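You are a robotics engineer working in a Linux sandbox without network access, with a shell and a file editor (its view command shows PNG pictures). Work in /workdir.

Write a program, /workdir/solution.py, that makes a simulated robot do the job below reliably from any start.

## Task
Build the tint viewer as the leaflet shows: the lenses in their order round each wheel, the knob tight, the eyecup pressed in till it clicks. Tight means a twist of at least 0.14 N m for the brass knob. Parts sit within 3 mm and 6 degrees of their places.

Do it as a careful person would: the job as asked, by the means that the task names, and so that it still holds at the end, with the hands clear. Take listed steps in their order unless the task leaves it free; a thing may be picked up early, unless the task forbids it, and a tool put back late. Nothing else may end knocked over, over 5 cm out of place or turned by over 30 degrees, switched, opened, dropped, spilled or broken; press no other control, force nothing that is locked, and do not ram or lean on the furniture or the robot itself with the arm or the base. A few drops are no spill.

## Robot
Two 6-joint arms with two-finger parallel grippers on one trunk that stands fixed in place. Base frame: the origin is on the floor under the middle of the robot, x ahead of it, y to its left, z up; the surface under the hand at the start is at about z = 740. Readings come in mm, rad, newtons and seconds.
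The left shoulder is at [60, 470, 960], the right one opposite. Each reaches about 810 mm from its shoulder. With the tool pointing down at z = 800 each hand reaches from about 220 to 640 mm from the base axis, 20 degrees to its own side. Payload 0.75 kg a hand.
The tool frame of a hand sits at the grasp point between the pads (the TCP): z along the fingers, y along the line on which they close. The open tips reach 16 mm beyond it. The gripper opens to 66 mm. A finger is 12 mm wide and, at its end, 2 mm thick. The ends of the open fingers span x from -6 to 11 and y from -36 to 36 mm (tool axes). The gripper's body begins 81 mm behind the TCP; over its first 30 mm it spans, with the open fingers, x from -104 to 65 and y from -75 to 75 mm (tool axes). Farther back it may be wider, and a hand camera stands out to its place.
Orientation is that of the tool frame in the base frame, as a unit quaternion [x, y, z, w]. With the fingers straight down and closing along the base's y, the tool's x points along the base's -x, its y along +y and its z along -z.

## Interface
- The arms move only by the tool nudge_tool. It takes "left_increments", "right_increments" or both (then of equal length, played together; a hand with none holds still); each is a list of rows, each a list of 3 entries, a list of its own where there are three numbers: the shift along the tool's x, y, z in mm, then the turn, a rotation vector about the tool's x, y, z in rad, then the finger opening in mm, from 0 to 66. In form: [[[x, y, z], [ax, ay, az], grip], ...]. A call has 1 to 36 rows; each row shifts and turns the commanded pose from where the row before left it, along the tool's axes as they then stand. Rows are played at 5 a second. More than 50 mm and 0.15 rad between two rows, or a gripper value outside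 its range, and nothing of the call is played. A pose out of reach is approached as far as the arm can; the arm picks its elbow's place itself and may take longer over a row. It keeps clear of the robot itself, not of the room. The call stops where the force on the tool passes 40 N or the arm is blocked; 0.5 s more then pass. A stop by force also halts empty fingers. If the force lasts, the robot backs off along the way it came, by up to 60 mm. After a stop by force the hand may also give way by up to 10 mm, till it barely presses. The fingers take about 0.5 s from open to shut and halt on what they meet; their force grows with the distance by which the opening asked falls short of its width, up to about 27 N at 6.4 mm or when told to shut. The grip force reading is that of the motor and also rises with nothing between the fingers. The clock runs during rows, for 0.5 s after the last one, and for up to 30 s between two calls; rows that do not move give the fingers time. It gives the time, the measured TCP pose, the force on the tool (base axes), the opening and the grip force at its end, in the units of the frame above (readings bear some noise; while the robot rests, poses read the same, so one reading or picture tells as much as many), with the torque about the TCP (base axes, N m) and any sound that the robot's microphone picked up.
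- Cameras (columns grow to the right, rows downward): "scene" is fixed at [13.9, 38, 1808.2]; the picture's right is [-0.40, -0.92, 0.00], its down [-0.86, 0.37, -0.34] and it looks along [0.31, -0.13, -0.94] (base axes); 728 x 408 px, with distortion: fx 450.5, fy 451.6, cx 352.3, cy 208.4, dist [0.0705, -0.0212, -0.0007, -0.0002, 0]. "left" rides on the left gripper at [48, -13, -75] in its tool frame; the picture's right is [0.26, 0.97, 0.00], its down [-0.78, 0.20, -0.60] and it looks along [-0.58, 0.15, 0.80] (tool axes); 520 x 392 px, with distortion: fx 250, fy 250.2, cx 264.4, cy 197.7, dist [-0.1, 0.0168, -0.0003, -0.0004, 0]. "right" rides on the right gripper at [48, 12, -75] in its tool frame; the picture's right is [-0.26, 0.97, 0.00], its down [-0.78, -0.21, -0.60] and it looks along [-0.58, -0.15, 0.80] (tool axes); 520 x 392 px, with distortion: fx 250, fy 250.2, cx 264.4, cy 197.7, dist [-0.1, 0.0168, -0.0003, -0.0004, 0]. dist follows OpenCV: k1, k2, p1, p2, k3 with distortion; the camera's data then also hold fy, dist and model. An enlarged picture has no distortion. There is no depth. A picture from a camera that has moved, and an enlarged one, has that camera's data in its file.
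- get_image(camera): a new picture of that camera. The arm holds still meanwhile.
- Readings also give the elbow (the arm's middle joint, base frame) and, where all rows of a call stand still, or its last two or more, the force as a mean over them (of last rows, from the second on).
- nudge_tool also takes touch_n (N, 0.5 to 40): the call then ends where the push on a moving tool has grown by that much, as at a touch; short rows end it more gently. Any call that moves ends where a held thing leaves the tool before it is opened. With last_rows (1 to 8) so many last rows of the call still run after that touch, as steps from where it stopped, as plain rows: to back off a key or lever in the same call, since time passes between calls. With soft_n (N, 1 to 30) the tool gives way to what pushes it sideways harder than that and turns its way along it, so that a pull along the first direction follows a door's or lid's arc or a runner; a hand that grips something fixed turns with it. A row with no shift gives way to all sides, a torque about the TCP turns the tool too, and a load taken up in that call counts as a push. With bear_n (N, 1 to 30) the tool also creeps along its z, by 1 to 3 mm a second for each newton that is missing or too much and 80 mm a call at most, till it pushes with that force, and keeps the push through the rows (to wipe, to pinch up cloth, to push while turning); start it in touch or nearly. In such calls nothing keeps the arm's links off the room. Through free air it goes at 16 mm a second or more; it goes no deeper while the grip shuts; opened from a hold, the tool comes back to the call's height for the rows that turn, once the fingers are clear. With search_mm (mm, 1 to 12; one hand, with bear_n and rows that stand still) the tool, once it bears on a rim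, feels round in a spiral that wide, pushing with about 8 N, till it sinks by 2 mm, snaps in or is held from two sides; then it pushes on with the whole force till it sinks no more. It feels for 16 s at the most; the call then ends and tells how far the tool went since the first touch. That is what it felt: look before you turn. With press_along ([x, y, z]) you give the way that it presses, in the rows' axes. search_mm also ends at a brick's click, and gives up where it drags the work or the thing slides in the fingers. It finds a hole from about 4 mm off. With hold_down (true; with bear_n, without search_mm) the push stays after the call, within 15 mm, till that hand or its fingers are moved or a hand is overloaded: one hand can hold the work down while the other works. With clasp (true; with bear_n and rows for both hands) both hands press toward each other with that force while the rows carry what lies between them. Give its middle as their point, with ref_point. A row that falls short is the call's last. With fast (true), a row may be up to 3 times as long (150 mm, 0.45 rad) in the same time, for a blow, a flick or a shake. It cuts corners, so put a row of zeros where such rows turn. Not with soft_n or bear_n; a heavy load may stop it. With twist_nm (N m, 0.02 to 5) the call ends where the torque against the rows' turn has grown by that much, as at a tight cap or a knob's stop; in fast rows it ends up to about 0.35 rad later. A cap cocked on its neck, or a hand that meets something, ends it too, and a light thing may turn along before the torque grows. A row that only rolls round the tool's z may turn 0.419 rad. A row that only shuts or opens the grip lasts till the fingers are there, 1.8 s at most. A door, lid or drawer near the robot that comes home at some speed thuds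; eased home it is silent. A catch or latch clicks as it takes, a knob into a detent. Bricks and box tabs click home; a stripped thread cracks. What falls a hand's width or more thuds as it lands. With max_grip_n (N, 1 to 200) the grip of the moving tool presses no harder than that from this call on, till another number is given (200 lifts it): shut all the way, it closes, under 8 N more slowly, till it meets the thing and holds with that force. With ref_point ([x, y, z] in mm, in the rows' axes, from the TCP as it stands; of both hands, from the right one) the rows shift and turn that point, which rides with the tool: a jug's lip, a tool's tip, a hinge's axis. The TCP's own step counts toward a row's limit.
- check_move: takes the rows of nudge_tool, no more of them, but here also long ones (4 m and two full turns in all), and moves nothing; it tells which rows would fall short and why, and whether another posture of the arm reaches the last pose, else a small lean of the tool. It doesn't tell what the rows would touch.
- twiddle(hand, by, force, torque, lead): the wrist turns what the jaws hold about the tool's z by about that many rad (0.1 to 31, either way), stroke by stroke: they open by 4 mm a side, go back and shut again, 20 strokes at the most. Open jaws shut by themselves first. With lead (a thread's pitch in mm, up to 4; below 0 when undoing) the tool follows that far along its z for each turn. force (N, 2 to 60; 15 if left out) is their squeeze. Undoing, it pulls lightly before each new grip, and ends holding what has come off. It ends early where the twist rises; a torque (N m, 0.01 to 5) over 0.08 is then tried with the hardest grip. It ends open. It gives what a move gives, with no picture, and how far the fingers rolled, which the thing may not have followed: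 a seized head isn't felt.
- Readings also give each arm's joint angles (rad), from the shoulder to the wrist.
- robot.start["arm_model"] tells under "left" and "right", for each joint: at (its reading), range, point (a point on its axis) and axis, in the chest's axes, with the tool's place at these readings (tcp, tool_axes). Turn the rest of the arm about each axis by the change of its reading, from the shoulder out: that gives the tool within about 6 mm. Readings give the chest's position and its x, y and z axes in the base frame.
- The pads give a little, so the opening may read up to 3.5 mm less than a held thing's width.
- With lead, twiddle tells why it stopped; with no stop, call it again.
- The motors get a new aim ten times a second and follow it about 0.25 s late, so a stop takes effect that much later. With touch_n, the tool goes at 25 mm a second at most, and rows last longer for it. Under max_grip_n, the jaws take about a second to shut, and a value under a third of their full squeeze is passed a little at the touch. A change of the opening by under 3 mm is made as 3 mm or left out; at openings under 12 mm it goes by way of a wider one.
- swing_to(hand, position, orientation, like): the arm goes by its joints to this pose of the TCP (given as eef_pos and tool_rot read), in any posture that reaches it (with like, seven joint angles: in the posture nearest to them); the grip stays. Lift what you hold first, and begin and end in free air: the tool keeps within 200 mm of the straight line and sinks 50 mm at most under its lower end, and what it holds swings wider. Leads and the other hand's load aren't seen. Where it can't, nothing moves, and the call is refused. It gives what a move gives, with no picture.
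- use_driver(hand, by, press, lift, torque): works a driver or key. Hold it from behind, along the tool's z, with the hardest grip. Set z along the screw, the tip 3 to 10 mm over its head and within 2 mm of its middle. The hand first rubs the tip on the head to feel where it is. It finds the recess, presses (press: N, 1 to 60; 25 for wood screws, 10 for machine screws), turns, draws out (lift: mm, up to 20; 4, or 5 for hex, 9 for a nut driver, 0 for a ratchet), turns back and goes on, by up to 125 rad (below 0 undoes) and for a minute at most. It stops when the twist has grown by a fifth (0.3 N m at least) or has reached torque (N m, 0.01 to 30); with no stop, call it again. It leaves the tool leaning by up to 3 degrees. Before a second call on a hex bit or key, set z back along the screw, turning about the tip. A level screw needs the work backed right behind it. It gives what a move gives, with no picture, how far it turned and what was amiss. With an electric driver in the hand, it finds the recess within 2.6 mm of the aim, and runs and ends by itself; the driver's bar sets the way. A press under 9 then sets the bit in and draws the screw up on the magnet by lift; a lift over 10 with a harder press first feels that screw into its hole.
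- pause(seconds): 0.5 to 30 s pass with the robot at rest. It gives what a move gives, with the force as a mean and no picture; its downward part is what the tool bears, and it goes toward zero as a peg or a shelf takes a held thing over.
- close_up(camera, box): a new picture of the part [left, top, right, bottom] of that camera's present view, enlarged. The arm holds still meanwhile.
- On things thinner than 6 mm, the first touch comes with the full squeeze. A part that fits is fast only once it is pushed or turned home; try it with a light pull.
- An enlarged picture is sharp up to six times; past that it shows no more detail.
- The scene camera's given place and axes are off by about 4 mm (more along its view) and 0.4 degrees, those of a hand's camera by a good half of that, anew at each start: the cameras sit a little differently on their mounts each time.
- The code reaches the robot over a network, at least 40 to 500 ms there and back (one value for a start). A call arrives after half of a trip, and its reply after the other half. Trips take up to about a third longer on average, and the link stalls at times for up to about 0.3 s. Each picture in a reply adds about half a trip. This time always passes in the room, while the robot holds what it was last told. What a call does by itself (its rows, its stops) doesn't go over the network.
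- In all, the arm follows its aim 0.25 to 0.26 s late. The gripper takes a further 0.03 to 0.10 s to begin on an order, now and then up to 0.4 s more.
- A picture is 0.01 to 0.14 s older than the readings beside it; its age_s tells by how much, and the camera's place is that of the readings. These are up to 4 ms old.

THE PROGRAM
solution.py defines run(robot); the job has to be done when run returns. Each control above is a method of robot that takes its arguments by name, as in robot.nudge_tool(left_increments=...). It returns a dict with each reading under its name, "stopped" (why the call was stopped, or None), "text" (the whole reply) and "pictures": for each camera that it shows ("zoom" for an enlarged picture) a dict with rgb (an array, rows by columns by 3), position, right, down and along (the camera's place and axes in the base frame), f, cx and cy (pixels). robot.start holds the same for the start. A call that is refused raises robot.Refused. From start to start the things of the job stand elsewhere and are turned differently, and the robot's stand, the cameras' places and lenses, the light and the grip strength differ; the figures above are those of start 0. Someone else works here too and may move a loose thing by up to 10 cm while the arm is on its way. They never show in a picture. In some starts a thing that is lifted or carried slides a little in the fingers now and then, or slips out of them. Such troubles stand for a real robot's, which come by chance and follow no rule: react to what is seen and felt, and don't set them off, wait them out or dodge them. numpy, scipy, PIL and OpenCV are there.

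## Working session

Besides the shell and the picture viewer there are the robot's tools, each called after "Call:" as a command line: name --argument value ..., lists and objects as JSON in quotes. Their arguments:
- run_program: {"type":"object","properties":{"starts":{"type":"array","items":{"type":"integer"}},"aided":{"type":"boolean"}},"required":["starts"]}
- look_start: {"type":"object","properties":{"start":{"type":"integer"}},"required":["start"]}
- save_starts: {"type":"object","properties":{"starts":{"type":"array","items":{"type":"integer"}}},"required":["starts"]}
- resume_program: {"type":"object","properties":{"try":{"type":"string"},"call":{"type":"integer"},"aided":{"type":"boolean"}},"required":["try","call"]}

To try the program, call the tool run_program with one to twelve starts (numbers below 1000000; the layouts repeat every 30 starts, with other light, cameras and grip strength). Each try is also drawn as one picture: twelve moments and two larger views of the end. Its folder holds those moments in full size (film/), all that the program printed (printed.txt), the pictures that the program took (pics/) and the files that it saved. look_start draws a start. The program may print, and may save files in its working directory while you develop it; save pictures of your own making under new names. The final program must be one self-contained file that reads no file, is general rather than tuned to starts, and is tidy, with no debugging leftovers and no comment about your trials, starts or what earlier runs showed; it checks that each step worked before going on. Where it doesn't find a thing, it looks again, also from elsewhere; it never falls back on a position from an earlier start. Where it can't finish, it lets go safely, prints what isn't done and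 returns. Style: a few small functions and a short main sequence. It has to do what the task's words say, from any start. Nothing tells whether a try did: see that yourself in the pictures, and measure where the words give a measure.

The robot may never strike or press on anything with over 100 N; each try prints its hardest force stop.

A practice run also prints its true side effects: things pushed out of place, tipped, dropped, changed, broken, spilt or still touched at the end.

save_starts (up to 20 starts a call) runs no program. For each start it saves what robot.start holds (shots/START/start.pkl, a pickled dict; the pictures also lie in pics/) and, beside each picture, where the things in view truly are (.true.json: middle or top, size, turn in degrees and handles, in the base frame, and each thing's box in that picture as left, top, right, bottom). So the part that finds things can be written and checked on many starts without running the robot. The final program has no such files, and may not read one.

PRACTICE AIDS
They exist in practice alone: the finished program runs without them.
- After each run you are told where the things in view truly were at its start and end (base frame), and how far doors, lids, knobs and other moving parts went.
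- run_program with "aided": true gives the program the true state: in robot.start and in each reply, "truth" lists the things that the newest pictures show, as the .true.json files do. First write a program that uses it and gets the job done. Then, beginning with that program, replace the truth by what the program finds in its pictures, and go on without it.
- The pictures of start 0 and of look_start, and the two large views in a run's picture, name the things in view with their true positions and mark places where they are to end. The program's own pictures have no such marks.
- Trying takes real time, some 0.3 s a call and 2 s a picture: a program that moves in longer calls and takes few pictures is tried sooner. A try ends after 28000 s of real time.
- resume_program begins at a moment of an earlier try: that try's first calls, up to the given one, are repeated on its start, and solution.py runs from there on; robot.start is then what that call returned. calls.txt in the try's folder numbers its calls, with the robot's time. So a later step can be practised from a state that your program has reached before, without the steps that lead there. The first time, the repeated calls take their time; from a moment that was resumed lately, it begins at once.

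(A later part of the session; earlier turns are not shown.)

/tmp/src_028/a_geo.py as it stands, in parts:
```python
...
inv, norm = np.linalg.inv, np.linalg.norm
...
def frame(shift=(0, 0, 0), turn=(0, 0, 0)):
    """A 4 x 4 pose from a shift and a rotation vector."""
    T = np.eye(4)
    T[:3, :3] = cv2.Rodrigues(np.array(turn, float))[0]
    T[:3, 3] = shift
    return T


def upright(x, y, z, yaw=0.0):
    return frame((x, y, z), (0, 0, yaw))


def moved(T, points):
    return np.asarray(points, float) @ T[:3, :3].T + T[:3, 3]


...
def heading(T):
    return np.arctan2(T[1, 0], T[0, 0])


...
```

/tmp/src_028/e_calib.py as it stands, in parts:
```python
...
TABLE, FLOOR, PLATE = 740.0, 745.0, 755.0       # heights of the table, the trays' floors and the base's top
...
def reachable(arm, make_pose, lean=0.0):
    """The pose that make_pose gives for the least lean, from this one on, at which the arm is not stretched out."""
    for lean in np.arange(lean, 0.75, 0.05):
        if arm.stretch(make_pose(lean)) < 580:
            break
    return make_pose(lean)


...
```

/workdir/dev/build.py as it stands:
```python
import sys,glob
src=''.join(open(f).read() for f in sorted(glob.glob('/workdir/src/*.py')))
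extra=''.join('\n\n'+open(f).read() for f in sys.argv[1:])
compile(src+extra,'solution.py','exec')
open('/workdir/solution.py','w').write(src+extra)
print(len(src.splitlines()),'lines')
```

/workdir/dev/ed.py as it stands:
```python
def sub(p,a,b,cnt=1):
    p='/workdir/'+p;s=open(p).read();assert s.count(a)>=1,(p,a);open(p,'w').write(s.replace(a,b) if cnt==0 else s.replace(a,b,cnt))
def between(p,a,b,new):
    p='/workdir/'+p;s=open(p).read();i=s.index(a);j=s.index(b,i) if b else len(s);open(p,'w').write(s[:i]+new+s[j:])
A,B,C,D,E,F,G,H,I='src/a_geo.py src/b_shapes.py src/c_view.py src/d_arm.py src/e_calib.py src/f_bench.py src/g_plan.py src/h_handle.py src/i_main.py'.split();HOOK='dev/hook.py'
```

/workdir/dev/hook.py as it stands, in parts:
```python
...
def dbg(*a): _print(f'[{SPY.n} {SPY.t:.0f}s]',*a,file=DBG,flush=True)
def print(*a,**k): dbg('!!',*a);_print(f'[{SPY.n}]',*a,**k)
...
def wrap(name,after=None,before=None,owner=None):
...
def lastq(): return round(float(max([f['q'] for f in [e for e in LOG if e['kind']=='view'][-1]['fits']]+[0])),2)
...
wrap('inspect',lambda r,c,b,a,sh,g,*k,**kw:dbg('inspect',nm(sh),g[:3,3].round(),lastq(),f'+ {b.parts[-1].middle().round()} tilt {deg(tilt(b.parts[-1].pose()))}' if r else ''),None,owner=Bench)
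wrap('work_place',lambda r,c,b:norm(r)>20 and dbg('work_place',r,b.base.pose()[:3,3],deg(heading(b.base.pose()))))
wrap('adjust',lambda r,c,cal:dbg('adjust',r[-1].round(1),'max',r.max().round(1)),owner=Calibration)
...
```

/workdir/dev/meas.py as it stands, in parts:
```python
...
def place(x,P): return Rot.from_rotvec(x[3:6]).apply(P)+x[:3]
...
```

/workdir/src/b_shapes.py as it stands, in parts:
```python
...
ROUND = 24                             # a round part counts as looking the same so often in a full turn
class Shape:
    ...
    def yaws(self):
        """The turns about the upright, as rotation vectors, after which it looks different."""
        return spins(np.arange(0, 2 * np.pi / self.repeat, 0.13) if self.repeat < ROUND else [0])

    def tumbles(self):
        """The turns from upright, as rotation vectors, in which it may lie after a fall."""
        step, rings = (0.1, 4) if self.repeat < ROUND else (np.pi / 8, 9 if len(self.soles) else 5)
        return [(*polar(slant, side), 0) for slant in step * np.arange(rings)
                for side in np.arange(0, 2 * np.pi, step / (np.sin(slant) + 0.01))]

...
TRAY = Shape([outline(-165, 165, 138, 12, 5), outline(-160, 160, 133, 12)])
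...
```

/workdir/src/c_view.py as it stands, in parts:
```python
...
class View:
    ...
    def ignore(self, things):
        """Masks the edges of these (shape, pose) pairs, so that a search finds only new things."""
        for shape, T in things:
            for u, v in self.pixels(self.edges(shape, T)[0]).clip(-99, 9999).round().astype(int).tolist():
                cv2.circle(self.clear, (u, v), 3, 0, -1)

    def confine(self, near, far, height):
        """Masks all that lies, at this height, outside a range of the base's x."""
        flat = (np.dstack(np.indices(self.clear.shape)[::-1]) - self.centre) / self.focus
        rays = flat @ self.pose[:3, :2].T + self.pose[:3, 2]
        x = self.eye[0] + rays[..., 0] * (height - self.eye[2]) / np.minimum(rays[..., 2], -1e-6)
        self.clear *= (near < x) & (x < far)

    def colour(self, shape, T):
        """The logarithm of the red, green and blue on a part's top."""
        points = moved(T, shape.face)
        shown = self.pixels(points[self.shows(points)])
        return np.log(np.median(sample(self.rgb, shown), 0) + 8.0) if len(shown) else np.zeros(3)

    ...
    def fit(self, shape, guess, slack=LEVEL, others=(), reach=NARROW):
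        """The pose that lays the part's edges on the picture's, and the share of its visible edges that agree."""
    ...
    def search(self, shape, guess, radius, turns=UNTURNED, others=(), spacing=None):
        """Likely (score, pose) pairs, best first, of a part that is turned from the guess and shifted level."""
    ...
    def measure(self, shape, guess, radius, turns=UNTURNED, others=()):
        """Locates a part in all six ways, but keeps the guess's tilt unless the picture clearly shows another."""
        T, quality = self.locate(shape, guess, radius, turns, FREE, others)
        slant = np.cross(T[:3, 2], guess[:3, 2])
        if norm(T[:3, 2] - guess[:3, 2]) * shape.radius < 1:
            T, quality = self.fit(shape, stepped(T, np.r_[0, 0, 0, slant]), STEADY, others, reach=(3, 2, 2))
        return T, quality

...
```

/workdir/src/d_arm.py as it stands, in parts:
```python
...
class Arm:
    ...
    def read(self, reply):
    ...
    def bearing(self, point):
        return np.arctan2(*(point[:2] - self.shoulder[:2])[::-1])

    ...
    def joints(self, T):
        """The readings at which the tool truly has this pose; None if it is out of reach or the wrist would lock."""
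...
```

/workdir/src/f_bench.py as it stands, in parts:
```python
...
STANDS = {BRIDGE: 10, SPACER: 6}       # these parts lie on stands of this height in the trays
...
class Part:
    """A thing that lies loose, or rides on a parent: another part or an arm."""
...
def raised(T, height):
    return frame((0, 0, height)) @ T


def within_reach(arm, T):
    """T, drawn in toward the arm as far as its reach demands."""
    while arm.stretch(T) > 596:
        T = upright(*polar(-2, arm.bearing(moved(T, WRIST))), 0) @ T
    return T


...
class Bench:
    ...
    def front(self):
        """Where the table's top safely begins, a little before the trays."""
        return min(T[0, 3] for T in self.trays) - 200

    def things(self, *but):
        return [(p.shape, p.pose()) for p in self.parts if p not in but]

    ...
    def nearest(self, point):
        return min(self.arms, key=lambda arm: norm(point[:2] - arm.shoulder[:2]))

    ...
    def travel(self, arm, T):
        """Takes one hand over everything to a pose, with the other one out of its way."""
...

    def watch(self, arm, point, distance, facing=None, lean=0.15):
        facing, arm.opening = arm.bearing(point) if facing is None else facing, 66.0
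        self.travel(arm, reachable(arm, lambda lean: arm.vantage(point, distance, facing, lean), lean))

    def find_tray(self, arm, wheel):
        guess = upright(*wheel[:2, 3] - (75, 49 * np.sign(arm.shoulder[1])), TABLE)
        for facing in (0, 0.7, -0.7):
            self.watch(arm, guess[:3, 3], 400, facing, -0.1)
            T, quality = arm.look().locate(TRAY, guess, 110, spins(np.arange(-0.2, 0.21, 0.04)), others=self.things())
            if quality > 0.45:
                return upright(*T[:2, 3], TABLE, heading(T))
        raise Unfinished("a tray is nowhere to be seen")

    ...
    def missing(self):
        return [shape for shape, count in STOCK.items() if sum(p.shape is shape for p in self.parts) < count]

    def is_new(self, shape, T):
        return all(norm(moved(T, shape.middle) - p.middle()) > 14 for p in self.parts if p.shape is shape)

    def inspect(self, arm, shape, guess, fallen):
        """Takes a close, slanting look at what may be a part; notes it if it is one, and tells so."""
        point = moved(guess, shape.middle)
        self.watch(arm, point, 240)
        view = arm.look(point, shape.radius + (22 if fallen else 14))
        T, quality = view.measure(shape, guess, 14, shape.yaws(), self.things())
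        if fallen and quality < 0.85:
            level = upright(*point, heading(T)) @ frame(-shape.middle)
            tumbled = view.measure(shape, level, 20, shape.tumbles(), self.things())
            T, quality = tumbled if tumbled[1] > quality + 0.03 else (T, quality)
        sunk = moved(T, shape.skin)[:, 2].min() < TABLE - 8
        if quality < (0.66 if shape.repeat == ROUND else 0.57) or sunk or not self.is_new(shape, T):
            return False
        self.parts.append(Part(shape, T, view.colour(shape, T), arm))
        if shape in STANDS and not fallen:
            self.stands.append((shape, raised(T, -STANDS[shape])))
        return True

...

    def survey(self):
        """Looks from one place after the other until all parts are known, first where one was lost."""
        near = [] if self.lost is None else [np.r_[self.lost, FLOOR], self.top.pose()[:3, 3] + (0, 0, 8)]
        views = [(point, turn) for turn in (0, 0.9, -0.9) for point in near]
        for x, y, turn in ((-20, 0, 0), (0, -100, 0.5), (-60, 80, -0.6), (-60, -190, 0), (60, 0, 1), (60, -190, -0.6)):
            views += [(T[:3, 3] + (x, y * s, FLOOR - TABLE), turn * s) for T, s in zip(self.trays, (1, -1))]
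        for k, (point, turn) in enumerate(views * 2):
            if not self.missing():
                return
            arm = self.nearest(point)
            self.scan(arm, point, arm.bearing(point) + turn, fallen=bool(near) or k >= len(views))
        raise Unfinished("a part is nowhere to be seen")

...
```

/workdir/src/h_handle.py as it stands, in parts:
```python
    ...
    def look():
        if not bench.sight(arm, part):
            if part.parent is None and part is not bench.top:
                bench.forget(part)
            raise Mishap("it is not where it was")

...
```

```bash
cd /workdir && python3 - <<'E'
exec(open('dev/ed.py').read())
between(F,'    def watch(self','    def find_tray','''    def watch(self, arm, point, distance, turn=0.0, lean=0.15):
        """Points an empty hand's camera at a point, turned by about so much from the arm's own direction."""
        poses = [reachable(arm, functools.partial(arm.vantage, point, distance, arm.bearing(point) + turn + more), lean)
                 for more in (0, 0.7, -0.7, 1.4, -1.4)]
        arm.opening = 66.0
        self.travel(arm, next((T for T in poses if arm.joints(T) is not None), within_reach(arm, poses[0])))

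''')
sub(F,"self.watch(arm, guess[:3, 3], 400, facing, -0.1)","self.watch(arm, guess[:3, 3], 400, facing - arm.bearing(guess[:3, 3]), -0.1)")
between(F,'    def inspect(self','    def survey','''    def confirm(self, arm, shape, T):
        """Tells whether a part shows in the same pose from another side too."""
        point = moved(T, shape.middle)
        for turn in (0.8, -0.8):
            self.watch(arm, point, 240, turn)
            again, quality = arm.look(point, shape.radius + 14).measure(shape, T, 5, others=self.things())
            if quality > 0.55:
                return norm(moved(again, shape.middle) - point) < 6
        return False

    def inspect(self, arm, shape, guess, fallen):
        """Takes a close, slanting look at what may be a part; notes it if it is one, and tells so."""
        point = moved(guess, shape.middle)
        self.watch(arm, point, 240)
        view = arm.look(point, shape.radius + (22 if fallen else 14))
        T, quality = view.measure(shape, guess, 14, shape.yaws(), self.things())
        if fallen and quality < 0.85:
            level = upright(*point, heading(T)) @ frame(-shape.middle)
            tumbled = view.measure(shape, level, 20, shape.tumbles(), self.things())
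            T, quality = tumbled if tumbled[1] > quality + 0.03 else (T, quality)
        if quality < 0.57 or moved(T, shape.skin)[:, 2].min() < TABLE - 8 or not self.is_new(shape, T):
            return False
        if (fallen or quality < 0.75) and not self.confirm(arm, shape, T):
            return False
        self.parts.append(Part(shape, T, view.colour(shape, T), arm))
        if shape in STANDS and not fallen:
            self.stands.append((shape, raised(T, -STANDS[shape])))
        return True

    def scan(self, point, turn, fallen):
        """Searches one wide picture for the parts that are missing, and inspects the likeliest places."""
        arm = self.nearest(point)
        self.watch(arm, point, 370, turn, 0.0)
        view, guesses, seen, misses = arm.look(), [], [], 0
        view.ignore(self.things() + [(TRAY, T) for T in self.trays])
        view.confine(self.front(), self.front() + 390, TABLE)
        for shape in self.missing():
            turns = shape.tumbles() if fallen and shape.repeat == ROUND else shape.yaws()
            level = frame(point + (0, 0, STANDS.get(shape, 0)))
            guesses += [(score, shape, T) for score, T in view.search(shape, level, 220, turns, spacing=4) if score > 0.4]
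        for _, shape, T in sorted(guesses, key=lambda guess: -guess[0]):
            middle = moved(T, shape.middle)
            fresh = all(norm(middle[:2] - place[:2]) > reach or kind not in (shape, None) for kind, place, reach in seen)
            if fresh and misses < 3 and shape in self.missing() and self.is_new(shape, T):
                found = self.inspect(arm, shape, view.fit(shape, T)[0], fallen)
                seen.append((None if found else shape, middle, shape.radius + 8))
                misses += not found

''')
sub(F,'''            arm = self.nearest(point)
            self.scan(arm, point, arm.bearing(point) + turn, fallen=bool(near) or k >= len(views))''','''            self.scan(point, turn, fallen=bool(near) or k >= len(views))''')
sub(HOOK,"wrap('work_place'","wrap('confirm',lambda r,c,b,a,sh,T:dbg('  confirm',r,lastq()),owner=Bench)\nwrap('work_place'")
E
python3 dev/lint.py; grep -h "inspect" runs/028_start*/dbg.txt | grep "+" | awk '{print $4, $(NF-7)}' | head -0; grep -h "inspect" runs/028_start*/dbg.txt | python3 -c "
import sys,re,collections
D=collections.defaultdict(list)
for l in sys.stdin:
    m=re.search(r'inspect (\w+) \[.*?\] ([\d.]+) (\+?)',l);D[m[1],m[3]].append(float(m[2]))
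for k,v in sorted(D.items()):print(k,len(v),sorted(v)[:6],sorted(v)[-4:])"
```

```text
unused local gap in finger_edges
unused local gap in finger_bodies
unused local slack in locate
unused local but in things
unused local shapes in whole
unused local shape in loose
unused local arm in lowest
unused local part in low_way
unused local heights in low_way
unused local point in watch
unused local distance in watch
unused local turn in watch
unused local lean in watch
unused local x in survey
unused local y in survey
unused local arm in genexpr
unused local name in find
unused local leans in grips
unused local heights in grips
unused local rise in efforts
unused local cost in efforts
unused local arm in resting_place
unused local across in meeting
unused local radius in wriggle
unused globals {'hole'}
unused methods set()
stored, never read set()
unknown attrs set()
long lines [(116, 124), (460, 122), (467, 126), (521, 125), (534, 123), (537, 121), (608, 123), (858, 130), (991, 122), (994, 121), (1050, 121), (1075, 124)]
('BRIDGE', '+') 6 [0.8, 0.84, 0.85, 0.87, 0.88, 0.88] [0.85, 0.87, 0.88, 0.88]
('EYECUP', '') 5 [0.28, 0.28, 0.33, 0.34, 0.35] [0.28, 0.33, 0.34, 0.35]
('EYECUP', '+') 6 [0.98, 0.98, 0.98, 0.98, 0.98, 0.98] [0.98, 0.98, 0.98, 0.98]
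('KNOB', '') 24 [0.26, 0.35, 0.36, 0.38, 0.38, 0.39] [0.45, 0.45, 0.47, 0.47]
('KNOB', '+') 6 [0.84, 0.87, 0.88, 0.89, 0.89, 0.93] [0.88, 0.89, 0.89, 0.93]
('LENS', '') 6 [0.01, 0.28, 0.36, 0.39, 0.48, 0.55] [0.36, 0.39, 0.48, 0.55]
('LENS', '+') 74 [0.87, 0.89, 0.9, 0.9, 0.9, 0.9] [0.96, 0.96, 0.97, 0.97]
('SPACER', '') 2 [0.0, 0.0] [0.0, 0.0]
('SPACER', '+') 18 [0.85, 0.86, 0.86, 0.86, 0.88, 0.88] [0.91, 0.92, 0.92, 0.94]
('WHEEL', '') 1 [0.49] [0.49]
```

```bash
cd /workdir && python3 dev/build.py dev/hook.py && rm -rf /tmp/src_030 && cp -r src /tmp/src_030
```

```text
1593 lines
```

Call:
run_program --starts '[2,3,13,17,18,4,5,10,16,19]'

```text
start 2: the program ran to its end; ended at 1235 s after 763 calls; force stops 0; side effects: none; picture: runs/030_start2/film.png
truly, at the start (base frame, mm): tint viewer base middle [506.0, 1.0, 787.0], turned -84.0 degrees; white spacer middle [341.0, 177.0, 755.0], turned -89.0 degrees; white spacer middle [411.0, 178.0, 755.0], turned -89.0 degrees; white spacer middle [339.0, -144.0, 755.0], turned -90.0 degrees; lens wheel middle [533.0, 326.0, 754.0], turned -89.0 degrees; red tint lens middle [467.0, -171.0, 752.0], turned -10.0 degrees; orange tint lens middle [314.0, 380.0, 752.0], turned 148.0 degrees; yellow tint lens middle [397.0, -405.0, 747.0], turned 70.0 degrees; green tint lens middle [408.0, 240.0, 752.0], turned -89.0 degrees; brown tint lens middle [337.0, 307.0, 752.0], turned -89.0 degrees; grey tint lens middle [407.0, -342.0, 752.0], turned -90.0 degrees; lens wheel middle [533.0, -290.0, 754.0], turned -90.0 degrees; blue tint lens middle [393.0, 384.0, 752.0], turned -123.0 degrees; teal tint lens middle [316.0, -399.0, 749.0], turned 63.0 degrees; cream tint lens middle [407.0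, 308.0, 752.0], turned -89.0 degrees; pink tint lens middle [407.0, -206.0, 752.0], turned -90.0 degrees
truly, at the end (base frame, mm): tint viewer base middle [367.0, 27.0, 787.0], turned -88.0 degrees; white spacer middle [347.0, 26.0, 760.0], turned -101.0 degrees; white spacer middle [347.0, 27.0, 786.0], turned -117.0 degrees; white spacer middle [347.0, 26.0, 812.0], turned -73.0 degrees; lens wheel middle [347.0, 27.0, 773.0], turned -148.0 degrees; red tint lens middle [293.0, 25.0, 771.0], turned -25.0 degrees; orange tint lens middle [322.0, -21.0, 771.0], turned 152.0 degrees; yellow tint lens middle [375.0, -19.0, 771.0], turned 101.0 degrees; green tint lens middle [401.0, 29.0, 771.0], turned -86.0 degrees; brown tint lens middle [372.0, 74.0, 771.0], turned -160.0 degrees; lens wheel middle [347.0, 27.0, 799.0], turned -26.0 degrees; blue tint lens middle [293.0, 23.0, 797.0], turned -45.0 degrees; teal tint lens middle [323.0, -22.0, 797.0], turned 141.0 degrees; cream tint lens middle [377.0, -18.0, 797.0], turned -162.0 degrees; pink tint lens middle [401.0, 30.0, 797.0], turned -102.0 degrees; purple tint lens middle [371.0, 75.0, 797.0], turned -115.0 degrees
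[130] base: the right arm fell short
[157] base: the right arm fell short
[759] The tint viewer is built.
[763] real 1700 s, cpu 94 s

start 3: the program ran to its end; ended at 1090 s after 713 calls; force stops 0; side effects: none; picture: runs/030_start3/film.png
truly, at the start (base frame, mm): tint viewer base middle [520.0, -65.0, 787.0], turned -84.0 degrees; white spacer middle [339.0, 84.0, 755.0], turned -90.0 degrees; white spacer middle [409.0, 84.0, 755.0], turned -90.0 degrees; white spacer middle [339.0, -244.0, 755.0], turned -90.0 degrees; lens wheel middle [533.0, 230.0, 754.0], turned -90.0 degrees; red tint lens middle [407.0, -374.0, 752.0], turned -90.0 degrees; orange tint lens middle [337.0, 282.0, 752.0], turned -90.0 degrees; yellow tint lens middle [337.0, -306.0, 752.0], turned -90.0 degrees; green tint lens middle [407.0, 146.0, 752.0], turned -90.0 degrees; brown tint lens middle [337.0, 214.0, 752.0], turned -90.0 degrees; grey tint lens middle [399.0, -452.0, 752.0], turned 118.0 degrees; lens wheel middle [533.0, -390.0, 754.0], turned -90.0 degrees; blue tint lens middle [407.0, 282.0, 752.0], turned -90.0 degrees; teal tint lens middle [337.0, -442.0, 752.0], turned -90.0 degrees; cream tint lens middle [407.0, 214.0, 752.0], turned -90.0 degrees; pink tint lens middle [407.0, -306.0, 752.0], turned -90.0 degrees
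truly, at the end (base frame, mm): tint viewer base middle [357.0, -57.0, 787.0], turned -95.0 degrees; white spacer middle [337.0, -55.0, 760.0], turned -95.0 degrees; white spacer middle [337.0, -55.0, 786.0], turned -107.0 degrees; lens wheel middle [337.0, -55.0, 773.0], turned -155.0 degrees; orange tint lens middle [306.0, -100.0, 771.0], turned -68.0 degrees; yellow tint lens middle [360.0, -104.0, 771.0], turned -20.0 degrees; green tint lens middle [390.0, -59.0, 771.0], turned -110.0 degrees; brown tint lens middle [368.0, -11.0, 771.0], turned -155.0 degrees; grey tint lens middle [314.0, -6.0, 771.0], turned -65.0 degrees; lens wheel middle [337.0, -55.0, 799.0], turned -35.0 degrees; blue tint lens middle [283.0, -51.0, 797.0], turned -53.0 degrees; teal tint lens middle [306.0, -99.0, 797.0], turned -21.0 degrees; cream tint lens middle [359.0, -104.0, 797.0], turned -65.0 degrees; pink tint lens middle [391.0, -60.0, 797.0], turned -93.0 degrees; purple tint lens middle [368.0, -11.0, 797.0], turned -32.0 degrees; black tint lens middle [314.0, -7.0, 797.0], turned -111.0 degrees
[709] The tint viewer is built.
[713] real 1625 s, cpu 100 s

start 13: the program ran to its end; ended at 1359 s after 703 calls; force stops 0; side effects: none; picture: runs/030_start13/film.png
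truly, at the start (base frame, mm): tint viewer base middle [500.0, 23.0, 787.0], turned -84.0 degrees; white spacer middle [339.0, 184.0, 755.0], turned -90.0 degrees; white spacer middle [409.0, 184.0, 755.0], turned -90.0 degrees; white spacer middle [339.0, -144.0, 755.0], turned -90.0 degrees; lens wheel middle [533.0, 330.0, 754.0], turned -90.0 degrees; red tint lens middle [407.0, -274.0, 752.0], turned -90.0 degrees; orange tint lens middle [337.0, 382.0, 752.0], turned -90.0 degrees; yellow tint lens middle [316.0, -206.0, 752.0], turned 4.0 degrees; green tint lens middle [413.0, 256.0, 752.0], turned 173.0 degrees; brown tint lens middle [337.0, 314.0, 752.0], turned -90.0 degrees; lens wheel middle [533.0, -290.0, 754.0], turned -90.0 degrees; blue tint lens middle [407.0, 382.0, 752.0], turned -90.0 degrees; teal tint lens middle [337.0, -342.0, 752.0], turned -90.0 degrees; cream tint lens middle [407.0, 314.0, 752.0], turned -90.0 degrees; pink tint lens middle [378.0, -202.0, 752.0], turned 92.0 degrees; purple tint lens middle [350.0, -400.0, 749.0], turned -89.0 degrees
truly, at the end (base frame, mm): tint viewer base middle [373.0, 27.0, 787.0], turned -83.0 degrees; white spacer middle [353.0, 25.0, 760.0], turned -98.0 degrees; white spacer middle [353.0, 25.0, 812.0], turned -98.0 degrees; lens wheel middle [353.0, 25.0, 773.0], turned -145.0 degrees; orange tint lens middle [330.0, -24.0, 771.0], turned -131.0 degrees; yellow tint lens middle [383.0, -20.0, 771.0], turned 99.0 degrees; green tint lens middle [407.0, 29.0, 771.0], turned 177.0 degrees; brown tint lens middle [376.0, 74.0, 771.0], turned -159.0 degrees; lens wheel middle [353.0, 25.0, 799.0], turned -82.0 degrees; blue tint lens middle [300.0, 18.0, 797.0], turned 114.0 degrees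; teal tint lens middle [333.0, -25.0, 797.0], turned -36.0 degrees; cream tint lens middle [386.0, -17.0, 797.0], turned -155.0 degrees; pink tint lens middle [406.0, 33.0, 797.0], turned 130.0 degrees; purple tint lens middle [373.0, 75.0, 797.0], turned 84.0 degrees; black tint lens middle [320.0, 68.0, 797.0], turned -146.0 degrees; blue bridge plate middle [399.0, 31.0, 819.0], turned -83.0 degrees
[115] base: the left arm stopped: stopped in row 3 (left hand): the held thing left the tool; the commanded pose is now the measured one
[699] The tint viewer is built.
[703] real 1824 s, cpu 88 s

start 17: the program ran to its end; ended at 1388 s after 790 calls; force stops 0; side effects: none; picture: runs/030_start17/film.png
truly, at the start (base frame, mm): tint viewer base middle [495.0, -15.0, 787.0], turned 82.0 degrees; white spacer middle [389.0, 134.0, 755.0], turned -90.0 degrees; white spacer middle [459.0, 134.0, 755.0], turned -90.0 degrees; white spacer middle [388.0, -203.0, 755.0], turned -89.0 degrees; lens wheel middle [583.0, 280.0, 754.0], turned -90.0 degrees; red tint lens middle [457.0, -332.0, 752.0], turned -89.0 degrees; orange tint lens middle [386.0, 392.0, 749.0], turned -145.0 degrees; yellow tint lens middle [386.0, -265.0, 752.0], turned -89.0 degrees; green tint lens middle [457.0, 196.0, 752.0], turned -90.0 degrees; brown tint lens middle [379.0, 279.0, 752.0], turned -162.0 degrees; grey tint lens middle [458.0, -400.0, 752.0], turned -89.0 degrees; lens wheel middle [583.0, -347.0, 754.0], turned -89.0 degrees; blue tint lens middle [457.0, 332.0, 752.0], turned -90.0 degrees; teal tint lens middle [388.0, -401.0, 752.0], turned -89.0 degrees; cream tint lens middle [457.0, 264.0, 752.0], turned -90.0 degrees; pink tint lens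 middle [456.0, -264.0, 752.0], turned -89.0 degrees
truly, at the end (base frame, mm): tint viewer base middle [420.0, -64.0, 787.0], turned 63.0 degrees; white spacer middle [437.0, -73.0, 812.0], turned -43.0 degrees; white spacer middle [438.0, -73.0, 786.0], turned -164.0 degrees; white spacer middle [437.0, -73.0, 760.0], turned -76.0 degrees; lens wheel middle [438.0, -73.0, 799.0], turned -179.0 degrees; orange tint lens middle [483.0, -45.0, 771.0], turned 55.0 degrees; yellow tint lens middle [436.0, -19.0, 771.0], turned -71.0 degrees; green tint lens middle [390.0, -48.0, 771.0], turned -105.0 degrees; brown tint lens middle [392.0, -102.0, 771.0], turned 139.0 degrees; grey tint lens middle [440.0, -128.0, 771.0], turned -14.0 degrees; lens wheel middle [438.0, -73.0, 773.0], turned -58.0 degrees; blue tint lens middle [484.0, -100.0, 797.0], turned 1.0 degrees; teal tint lens middle [484.0, -46.0, 797.0], turned 31.0 degrees; cream tint lens middle [437.0, -20.0, 797.0], turned -132.0 degrees; pink tint lens middle [391.0, -47.0, 797.0], turned -133.0 degrees; purple tint lens middle [391.0, -101.0, 797.0], turned -59.0 degrees
[230] brown lens: it is not where it was
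[786] The tint viewer is built.
[790] real 2083 s, cpu 145 s

start 18: the program ran to its end; ended at 1519 s after 882 calls; force stops 0; side effects: none; picture: runs/030_start18/film.png
truly, at the start (base frame, mm): tint viewer base middle [501.0, -114.0, 787.0], turned -83.0 degrees; white spacer middle [389.0, 34.0, 755.0], turned -90.0 degrees; white spacer middle [459.0, 34.0, 755.0], turned -90.0 degrees; white spacer middle [389.0, -294.0, 755.0], turned -90.0 degrees; lens wheel middle [583.0, 180.0, 754.0], turned -90.0 degrees; red tint lens middle [457.0, -424.0, 752.0], turned -90.0 degrees; orange tint lens middle [387.0, 232.0, 752.0], turned -90.0 degrees; yellow tint lens middle [387.0, -356.0, 752.0], turned -90.0 degrees; green tint lens middle [457.0, 96.0, 752.0], turned -90.0 degrees; brown tint lens middle [387.0, 164.0, 752.0], turned -90.0 degrees; grey tint lens middle [457.0, -492.0, 752.0], turned -90.0 degrees; lens wheel middle [583.0, -440.0, 754.0], turned -90.0 degrees; blue tint lens middle [457.0, 232.0, 752.0], turned -90.0 degrees; teal tint lens middle [455.0, -552.0, 747.0], turned 175.0 degrees; cream tint lens middle [457.0, 164.0, 752.0], turned -90.0 degrees; pink tint lens middle [447.0, -300.0, 752.0], turned 75.0 degrees
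truly, at the end (base frame, mm): tint viewer base middle [422.0, -121.0, 787.0], turned -88.0 degrees; white spacer middle [402.0, -121.0, 760.0], turned -106.0 degrees; white spacer middle [402.0, -121.0, 786.0], turned -119.0 degrees; lens wheel middle [402.0, -121.0, 773.0], turned -91.0 degrees; red tint lens middle [348.0, -121.0, 771.0], turned -90.0 degrees; orange tint lens middle [374.0, -168.0, 771.0], turned -62.0 degrees; yellow tint lens middle [428.0, -169.0, 771.0], turned -1.0 degrees; green tint lens middle [456.0, -122.0, 771.0], turned -155.0 degrees; brown tint lens middle [430.0, -75.0, 771.0], turned -61.0 degrees; grey tint lens middle [375.0, -74.0, 771.0], turned 44.0 degrees; lens wheel middle [401.0, -121.0, 799.0], turned -30.0 degrees; blue tint lens middle [348.0, -122.0, 797.0], turned -75.0 degrees; teal tint lens middle [374.0, -169.0, 797.0], turned -39.0 degrees; cream tint lens middle [429.0, -168.0, 797.0], turned -32.0 degrees; pink tint lens middle [455.0, -122.0, 797.0], turned 75.0 degrees; purple tint lens middle [429.0, -75.0, 797.0], turned 120.0 degrees
[504] wheel: the right arm stopped: stopped in row 5 (right hand): the held thing left the tool; the commanded pose is now the measured one
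[878] The tint viewer is built.
[882] real 2019 s, cpu 133 s

start 4: the program ran to its end; ended at 1255 s after 716 calls; force stops 0; side effects: none; picture: runs/030_start4/film.png
truly, at the start (base frame, mm): tint viewer base middle [459.0, -62.0, 787.0], turned -98.0 degrees; white spacer middle [337.0, 91.0, 755.0], turned -90.0 degrees; white spacer middle [407.0, 91.0, 755.0], turned -90.0 degrees; white spacer middle [339.0, -244.0, 755.0], turned -90.0 degrees; lens wheel middle [531.0, 238.0, 754.0], turned -90.0 degrees; red tint lens middle [407.0, -374.0, 752.0], turned -90.0 degrees; orange tint lens middle [316.0, 293.0, 752.0], turned -180.0 degrees; yellow tint lens middle [337.0, -306.0, 752.0], turned -90.0 degrees; green tint lens middle [405.0, 153.0, 752.0], turned -90.0 degrees; brown tint lens middle [335.0, 221.0, 752.0], turned -90.0 degrees; grey tint lens middle [407.0, -442.0, 752.0], turned -90.0 degrees; lens wheel middle [533.0, -390.0, 754.0], turned -90.0 degrees; blue tint lens middle [405.0, 289.0, 752.0], turned -90.0 degrees; teal tint lens middle [321.0, -452.0, 752.0], turned 158.0 degrees; cream tint lens middle [405.0, 221.0, 752.0], turned -90.0 degrees; pink tint lens middle [407.0, -306.0, 752.0], turned -90.0 degrees
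truly, at the end (base frame, mm): tint viewer base middle [370.0, -51.0, 787.0], turned -100.0 degrees; white spacer middle [351.0, -48.0, 760.0], turned -99.0 degrees; white spacer middle [350.0, -48.0, 786.0], turned -144.0 degrees; lens wheel middle [350.0, -48.0, 773.0], turned -100.0 degrees; orange tint lens middle [316.0, -89.0, 771.0], turned -129.0 degrees; yellow tint lens middle [369.0, -99.0, 771.0], turned -26.0 degrees; green tint lens middle [403.0, -57.0, 771.0], turned -23.0 degrees; brown tint lens middle [385.0, -7.0, 771.0], turned -159.0 degrees; grey tint lens middle [332.0, 3.0, 771.0], turned 49.0 degrees; lens wheel middle [351.0, -48.0, 799.0], turned -40.0 degrees; blue tint lens middle [298.0, -39.0, 797.0], turned -56.0 degrees; teal tint lens middle [316.0, -89.0, 797.0], turned 118.0 degrees; cream tint lens middle [369.0, -99.0, 797.0], turned 170.0 degrees; pink tint lens middle [404.0, -57.0, 797.0], turned -99.0 degrees; purple tint lens middle [385.0, -7.0, 797.0], turned -39.0 degrees; black tint lens middle [332.0, 2.0, 797.0], turned -100.0 degrees
[712] The tint viewer is built.
[716] real 1771 s, cpu 111 s

start 5: the program ran to its end; ended at 1258 s after 725 calls; force stops 0; side effects: none; picture: runs/030_start5/film.png
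truly, at the start (base frame, mm): tint viewer base middle [474.0, -2.0, 787.0], turned -94.0 degrees; white spacer middle [339.0, 178.0, 755.0], turned -90.0 degrees; white spacer middle [409.0, 178.0, 755.0], turned -90.0 degrees; white spacer middle [339.0, -144.0, 755.0], turned -90.0 degrees; lens wheel middle [532.0, 325.0, 754.0], turned -90.0 degrees; red tint lens middle [407.0, -274.0, 752.0], turned -90.0 degrees; orange tint lens middle [336.0, 376.0, 752.0], turned -90.0 degrees; yellow tint lens middle [316.0, -205.0, 752.0], turned -150.0 degrees; green tint lens middle [407.0, 240.0, 752.0], turned -90.0 degrees; brown tint lens middle [336.0, 308.0, 752.0], turned -90.0 degrees; grey tint lens middle [407.0, -342.0, 752.0], turned -90.0 degrees; lens wheel middle [533.0, -290.0, 754.0], turned -90.0 degrees; blue tint lens middle [406.0, 376.0, 752.0], turned -90.0 degrees; teal tint lens middle [396.0, -404.0, 747.0], turned -54.0 degrees; cream tint lens middle [406.0, 308.0, 752.0], turned -90.0 degrees; pink tint lens middle [390.0, -212.0, 752.0], turned -142.0 degrees
truly, at the end (base frame, mm): tint viewer base middle [368.0, 14.0, 787.0], turned -96.0 degrees; white spacer middle [348.0, 16.0, 786.0], turned -154.0 degrees; white spacer middle [348.0, 16.0, 812.0], turned -95.0 degrees; lens wheel middle [348.0, 16.0, 799.0], turned -156.0 degrees; orange tint lens middle [317.0, -27.0, 771.0], turned -140.0 degrees; yellow tint lens middle [370.0, -33.0, 771.0], turned -66.0 degrees; green tint lens middle [402.0, 10.0, 771.0], turned -96.0 degrees; brown tint lens middle [381.0, 59.0, 771.0], turned -173.0 degrees; grey tint lens middle [327.0, 66.0, 771.0], turned -50.0 degrees; lens wheel middle [348.0, 16.0, 773.0], turned -36.0 degrees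; blue tint lens middle [295.0, 22.0, 797.0], turned -54.0 degrees; teal tint lens middle [316.0, -27.0, 797.0], turned -61.0 degrees; cream tint lens middle [370.0, -34.0, 797.0], turned 174.0 degrees; pink tint lens middle [402.0, 10.0, 797.0], turned -163.0 degrees; purple tint lens middle [380.0, 59.0, 797.0], turned -140.0 degrees; black tint lens middle [327.0, 65.0, 797.0], turned -111.0 degrees
[721] The tint viewer is built.
[725] real 1916 s, cpu 105 s

start 10: the program ran to its end; ended at 1210 s after 776 calls; force stops 0; side effects: none; picture: runs/030_start10/film.png
truly, at the start (base frame, mm): tint viewer base middle [426.0, 21.0, 787.0], turned -179.0 degrees; white spacer middle [289.0, 184.0, 755.0], turned -90.0 degrees; white spacer middle [359.0, 184.0, 755.0], turned -90.0 degrees; white spacer middle [289.0, -144.0, 755.0], turned -90.0 degrees; lens wheel middle [483.0, 330.0, 754.0], turned -90.0 degrees; red tint lens middle [357.0, -274.0, 752.0], turned -90.0 degrees; orange tint lens middle [343.0, 444.0, 747.0], turned -8.0 degrees; yellow tint lens middle [287.0, -206.0, 752.0], turned -90.0 degrees; green tint lens middle [357.0, 246.0, 752.0], turned -90.0 degrees; brown tint lens middle [271.0, 322.0, 752.0], turned 53.0 degrees; grey tint lens middle [357.0, -342.0, 752.0], turned -90.0 degrees; lens wheel middle [483.0, -290.0, 754.0], turned -90.0 degrees; blue tint lens middle [357.0, 382.0, 752.0], turned -90.0 degrees; teal tint lens middle [281.0, -355.0, 752.0], turned 7.0 degrees; cream tint lens middle [357.0, 314.0, 752.0], turned -90.0 degrees; pink tint lens middle [357.0, -206.0, 752.0], turned -90.0 degrees
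truly, at the end (base frame, mm): tint viewer base middle [323.0, 22.0, 787.0], turned -159.0 degrees; white spacer middle [315.0, 40.0, 760.0], turned -99.0 degrees; lens wheel middle [316.0, 40.0, 773.0], turned -159.0 degrees; orange tint lens middle [263.0, 49.0, 771.0], turned 73.0 degrees; yellow tint lens middle [283.0, -2.0, 771.0], turned -97.0 degrees; green tint lens middle [336.0, -9.0, 771.0], turned -114.0 degrees; grey tint lens middle [350.0, 83.0, 771.0], turned 35.0 degrees; lens wheel middle [315.0, 40.0, 799.0], turned -39.0 degrees; blue tint lens middle [296.0, 90.0, 797.0], turned -99.0 degrees; teal tint lens middle [263.0, 49.0, 797.0], turned 59.0 degrees; cream tint lens middle [282.0, -2.0, 797.0], turned -8.0 degrees; pink tint lens middle [335.0, -10.0, 797.0], turned -55.0 degrees; purple tint lens middle [369.0, 32.0, 797.0], turned 20.0 degrees; black tint lens middle [349.0, 82.0, 797.0], turned -32.0 degrees; blue bridge plate middle [332.0, -4.0, 819.0], turned -159.0 degrees; brass knob middle [316.0, 40.0, 831.0], turned -69.0 degrees
[577] wheel: it is not where it was
[772] The tint viewer is built.
[776] real 1683 s, cpu 103 s

start 16: the program ran to its end; ended at 1245 s after 775 calls; force stops 0; side effects: none; picture: runs/030_start16/film.png
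truly, at the start (base frame, mm): tint viewer base middle [518.0, 38.0, 787.0], turned -89.0 degrees; white spacer middle [389.0, 184.0, 755.0], turned -90.0 degrees; white spacer middle [459.0, 184.0, 755.0], turned -90.0 degrees; white spacer middle [389.0, -144.0, 755.0], turned -90.0 degrees; lens wheel middle [583.0, 330.0, 754.0], turned -90.0 degrees; red tint lens middle [457.0, -274.0, 752.0], turned -90.0 degrees; orange tint lens middle [377.0, 344.0, 752.0], turned -102.0 degrees; yellow tint lens middle [387.0, -206.0, 752.0], turned -90.0 degrees; green tint lens middle [457.0, 246.0, 752.0], turned -90.0 degrees; brown tint lens middle [408.0, 444.0, 747.0], turned 143.0 degrees; grey tint lens middle [457.0, -342.0, 752.0], turned -90.0 degrees; lens wheel middle [583.0, -290.0, 754.0], turned -90.0 degrees; blue tint lens middle [457.0, 382.0, 752.0], turned -90.0 degrees; teal tint lens middle [387.0, -342.0, 752.0], turned -90.0 degrees; cream tint lens middle [442.0, 313.0, 752.0], turned -179.0 degrees; pink tint lens middle [457.0, -206.0, 752.0], turned -90.0 degrees
truly, at the end (base frame, mm): tint viewer base middle [412.0, 58.0, 787.0], turned -85.0 degrees; white spacer middle [392.0, 56.0, 760.0], turned -101.0 degrees; white spacer middle [392.0, 56.0, 786.0], turned 169.0 degrees; lens wheel middle [392.0, 56.0, 773.0], turned -146.0 degrees; orange tint lens middle [369.0, 8.0, 771.0], turned -173.0 degrees; yellow tint lens middle [423.0, 11.0, 771.0], turned -87.0 degrees; green tint lens middle [446.0, 60.0, 771.0], turned -83.0 degrees; brown tint lens middle [416.0, 104.0, 771.0], turned 116.0 degrees; grey tint lens middle [362.0, 101.0, 771.0], turned -11.0 degrees; lens wheel middle [392.0, 56.0, 799.0], turned -26.0 degrees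; blue tint lens middle [338.0, 52.0, 797.0], turned -118.0 degrees; teal tint lens middle [368.0, 8.0, 797.0], turned -42.0 degrees; cream tint lens middle [422.0, 12.0, 797.0], turned 95.0 degrees; pink tint lens middle [446.0, 60.0, 797.0], turned 4.0 degrees; purple tint lens middle [416.0, 104.0, 797.0], turned -54.0 degrees; black tint lens middle [362.0, 100.0, 797.0], turned -116.0 degrees
[771] The tint viewer is built.
[775] real 1705 s, cpu 111 s

start 19: the program ran to its end; ended at 1303 s after 731 calls; force stops 0; side effects: none; picture: runs/030_start19/film.png
truly, at the start (base frame, mm): tint viewer base middle [550.0, -20.0, 787.0], turned -86.0 degrees; white spacer middle [389.0, 134.0, 755.0], turned -90.0 degrees; white spacer middle [459.0, 134.0, 755.0], turned -90.0 degrees; white spacer middle [386.0, -195.0, 755.0], turned -88.0 degrees; lens wheel middle [583.0, 280.0, 754.0], turned -90.0 degrees; red tint lens middle [459.0, -322.0, 752.0], turned -88.0 degrees; orange tint lens middle [387.0, 332.0, 752.0], turned -90.0 degrees; yellow tint lens middle [386.0, -257.0, 752.0], turned -88.0 degrees; green tint lens middle [457.0, 196.0, 752.0], turned -90.0 degrees; brown tint lens middle [369.0, 266.0, 752.0], turned 20.0 degrees; grey tint lens middle [462.0, -390.0, 752.0], turned -88.0 degrees; lens wheel middle [585.0, -333.0, 754.0], turned -88.0 degrees; blue tint lens middle [457.0, 332.0, 752.0], turned -90.0 degrees; teal tint lens middle [371.0, -408.0, 752.0], turned -136.0 degrees; cream tint lens middle [449.0, 257.0, 752.0], turned 128.0 degrees; pink tint lens middle [456.0, -254.0, 752.0], turned -88.0 degrees
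truly, at the end (base frame, mm): tint viewer base middle [415.0, -61.0, 787.0], turned -87.0 degrees; white spacer middle [395.0, -62.0, 786.0], turned -26.0 degrees; white spacer middle [395.0, -63.0, 812.0], turned -71.0 degrees; white spacer middle [395.0, -62.0, 760.0], turned -84.0 degrees; lens wheel middle [395.0, -62.0, 799.0], turned -147.0 degrees; orange tint lens middle [370.0, -110.0, 771.0], turned -73.0 degrees; yellow tint lens middle [424.0, -108.0, 771.0], turned -10.0 degrees; green tint lens middle [449.0, -60.0, 771.0], turned -10.0 degrees; brown tint lens middle [421.0, -14.0, 771.0], turned 84.0 degrees; grey tint lens middle [367.0, -17.0, 771.0], turned 34.0 degrees; lens wheel middle [395.0, -62.0, 773.0], turned -28.0 degrees; blue tint lens middle [341.0, -65.0, 797.0], turned -147.0 degrees; teal tint lens middle [371.0, -110.0, 797.0], turned -147.0 degrees; cream tint lens middle [425.0, -107.0, 797.0], turned 162.0 degrees; pink tint lens middle [449.0, -58.0, 797.0], turned -84.0 degrees; purple tint lens middle [419.0, -14.0, 797.0], turned -37.0 degrees
[123] base: the left arm fell short
[125] base: the left arm fell short
[727] The tint viewer is built.
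[731] real 1824 s, cpu 108 s
```

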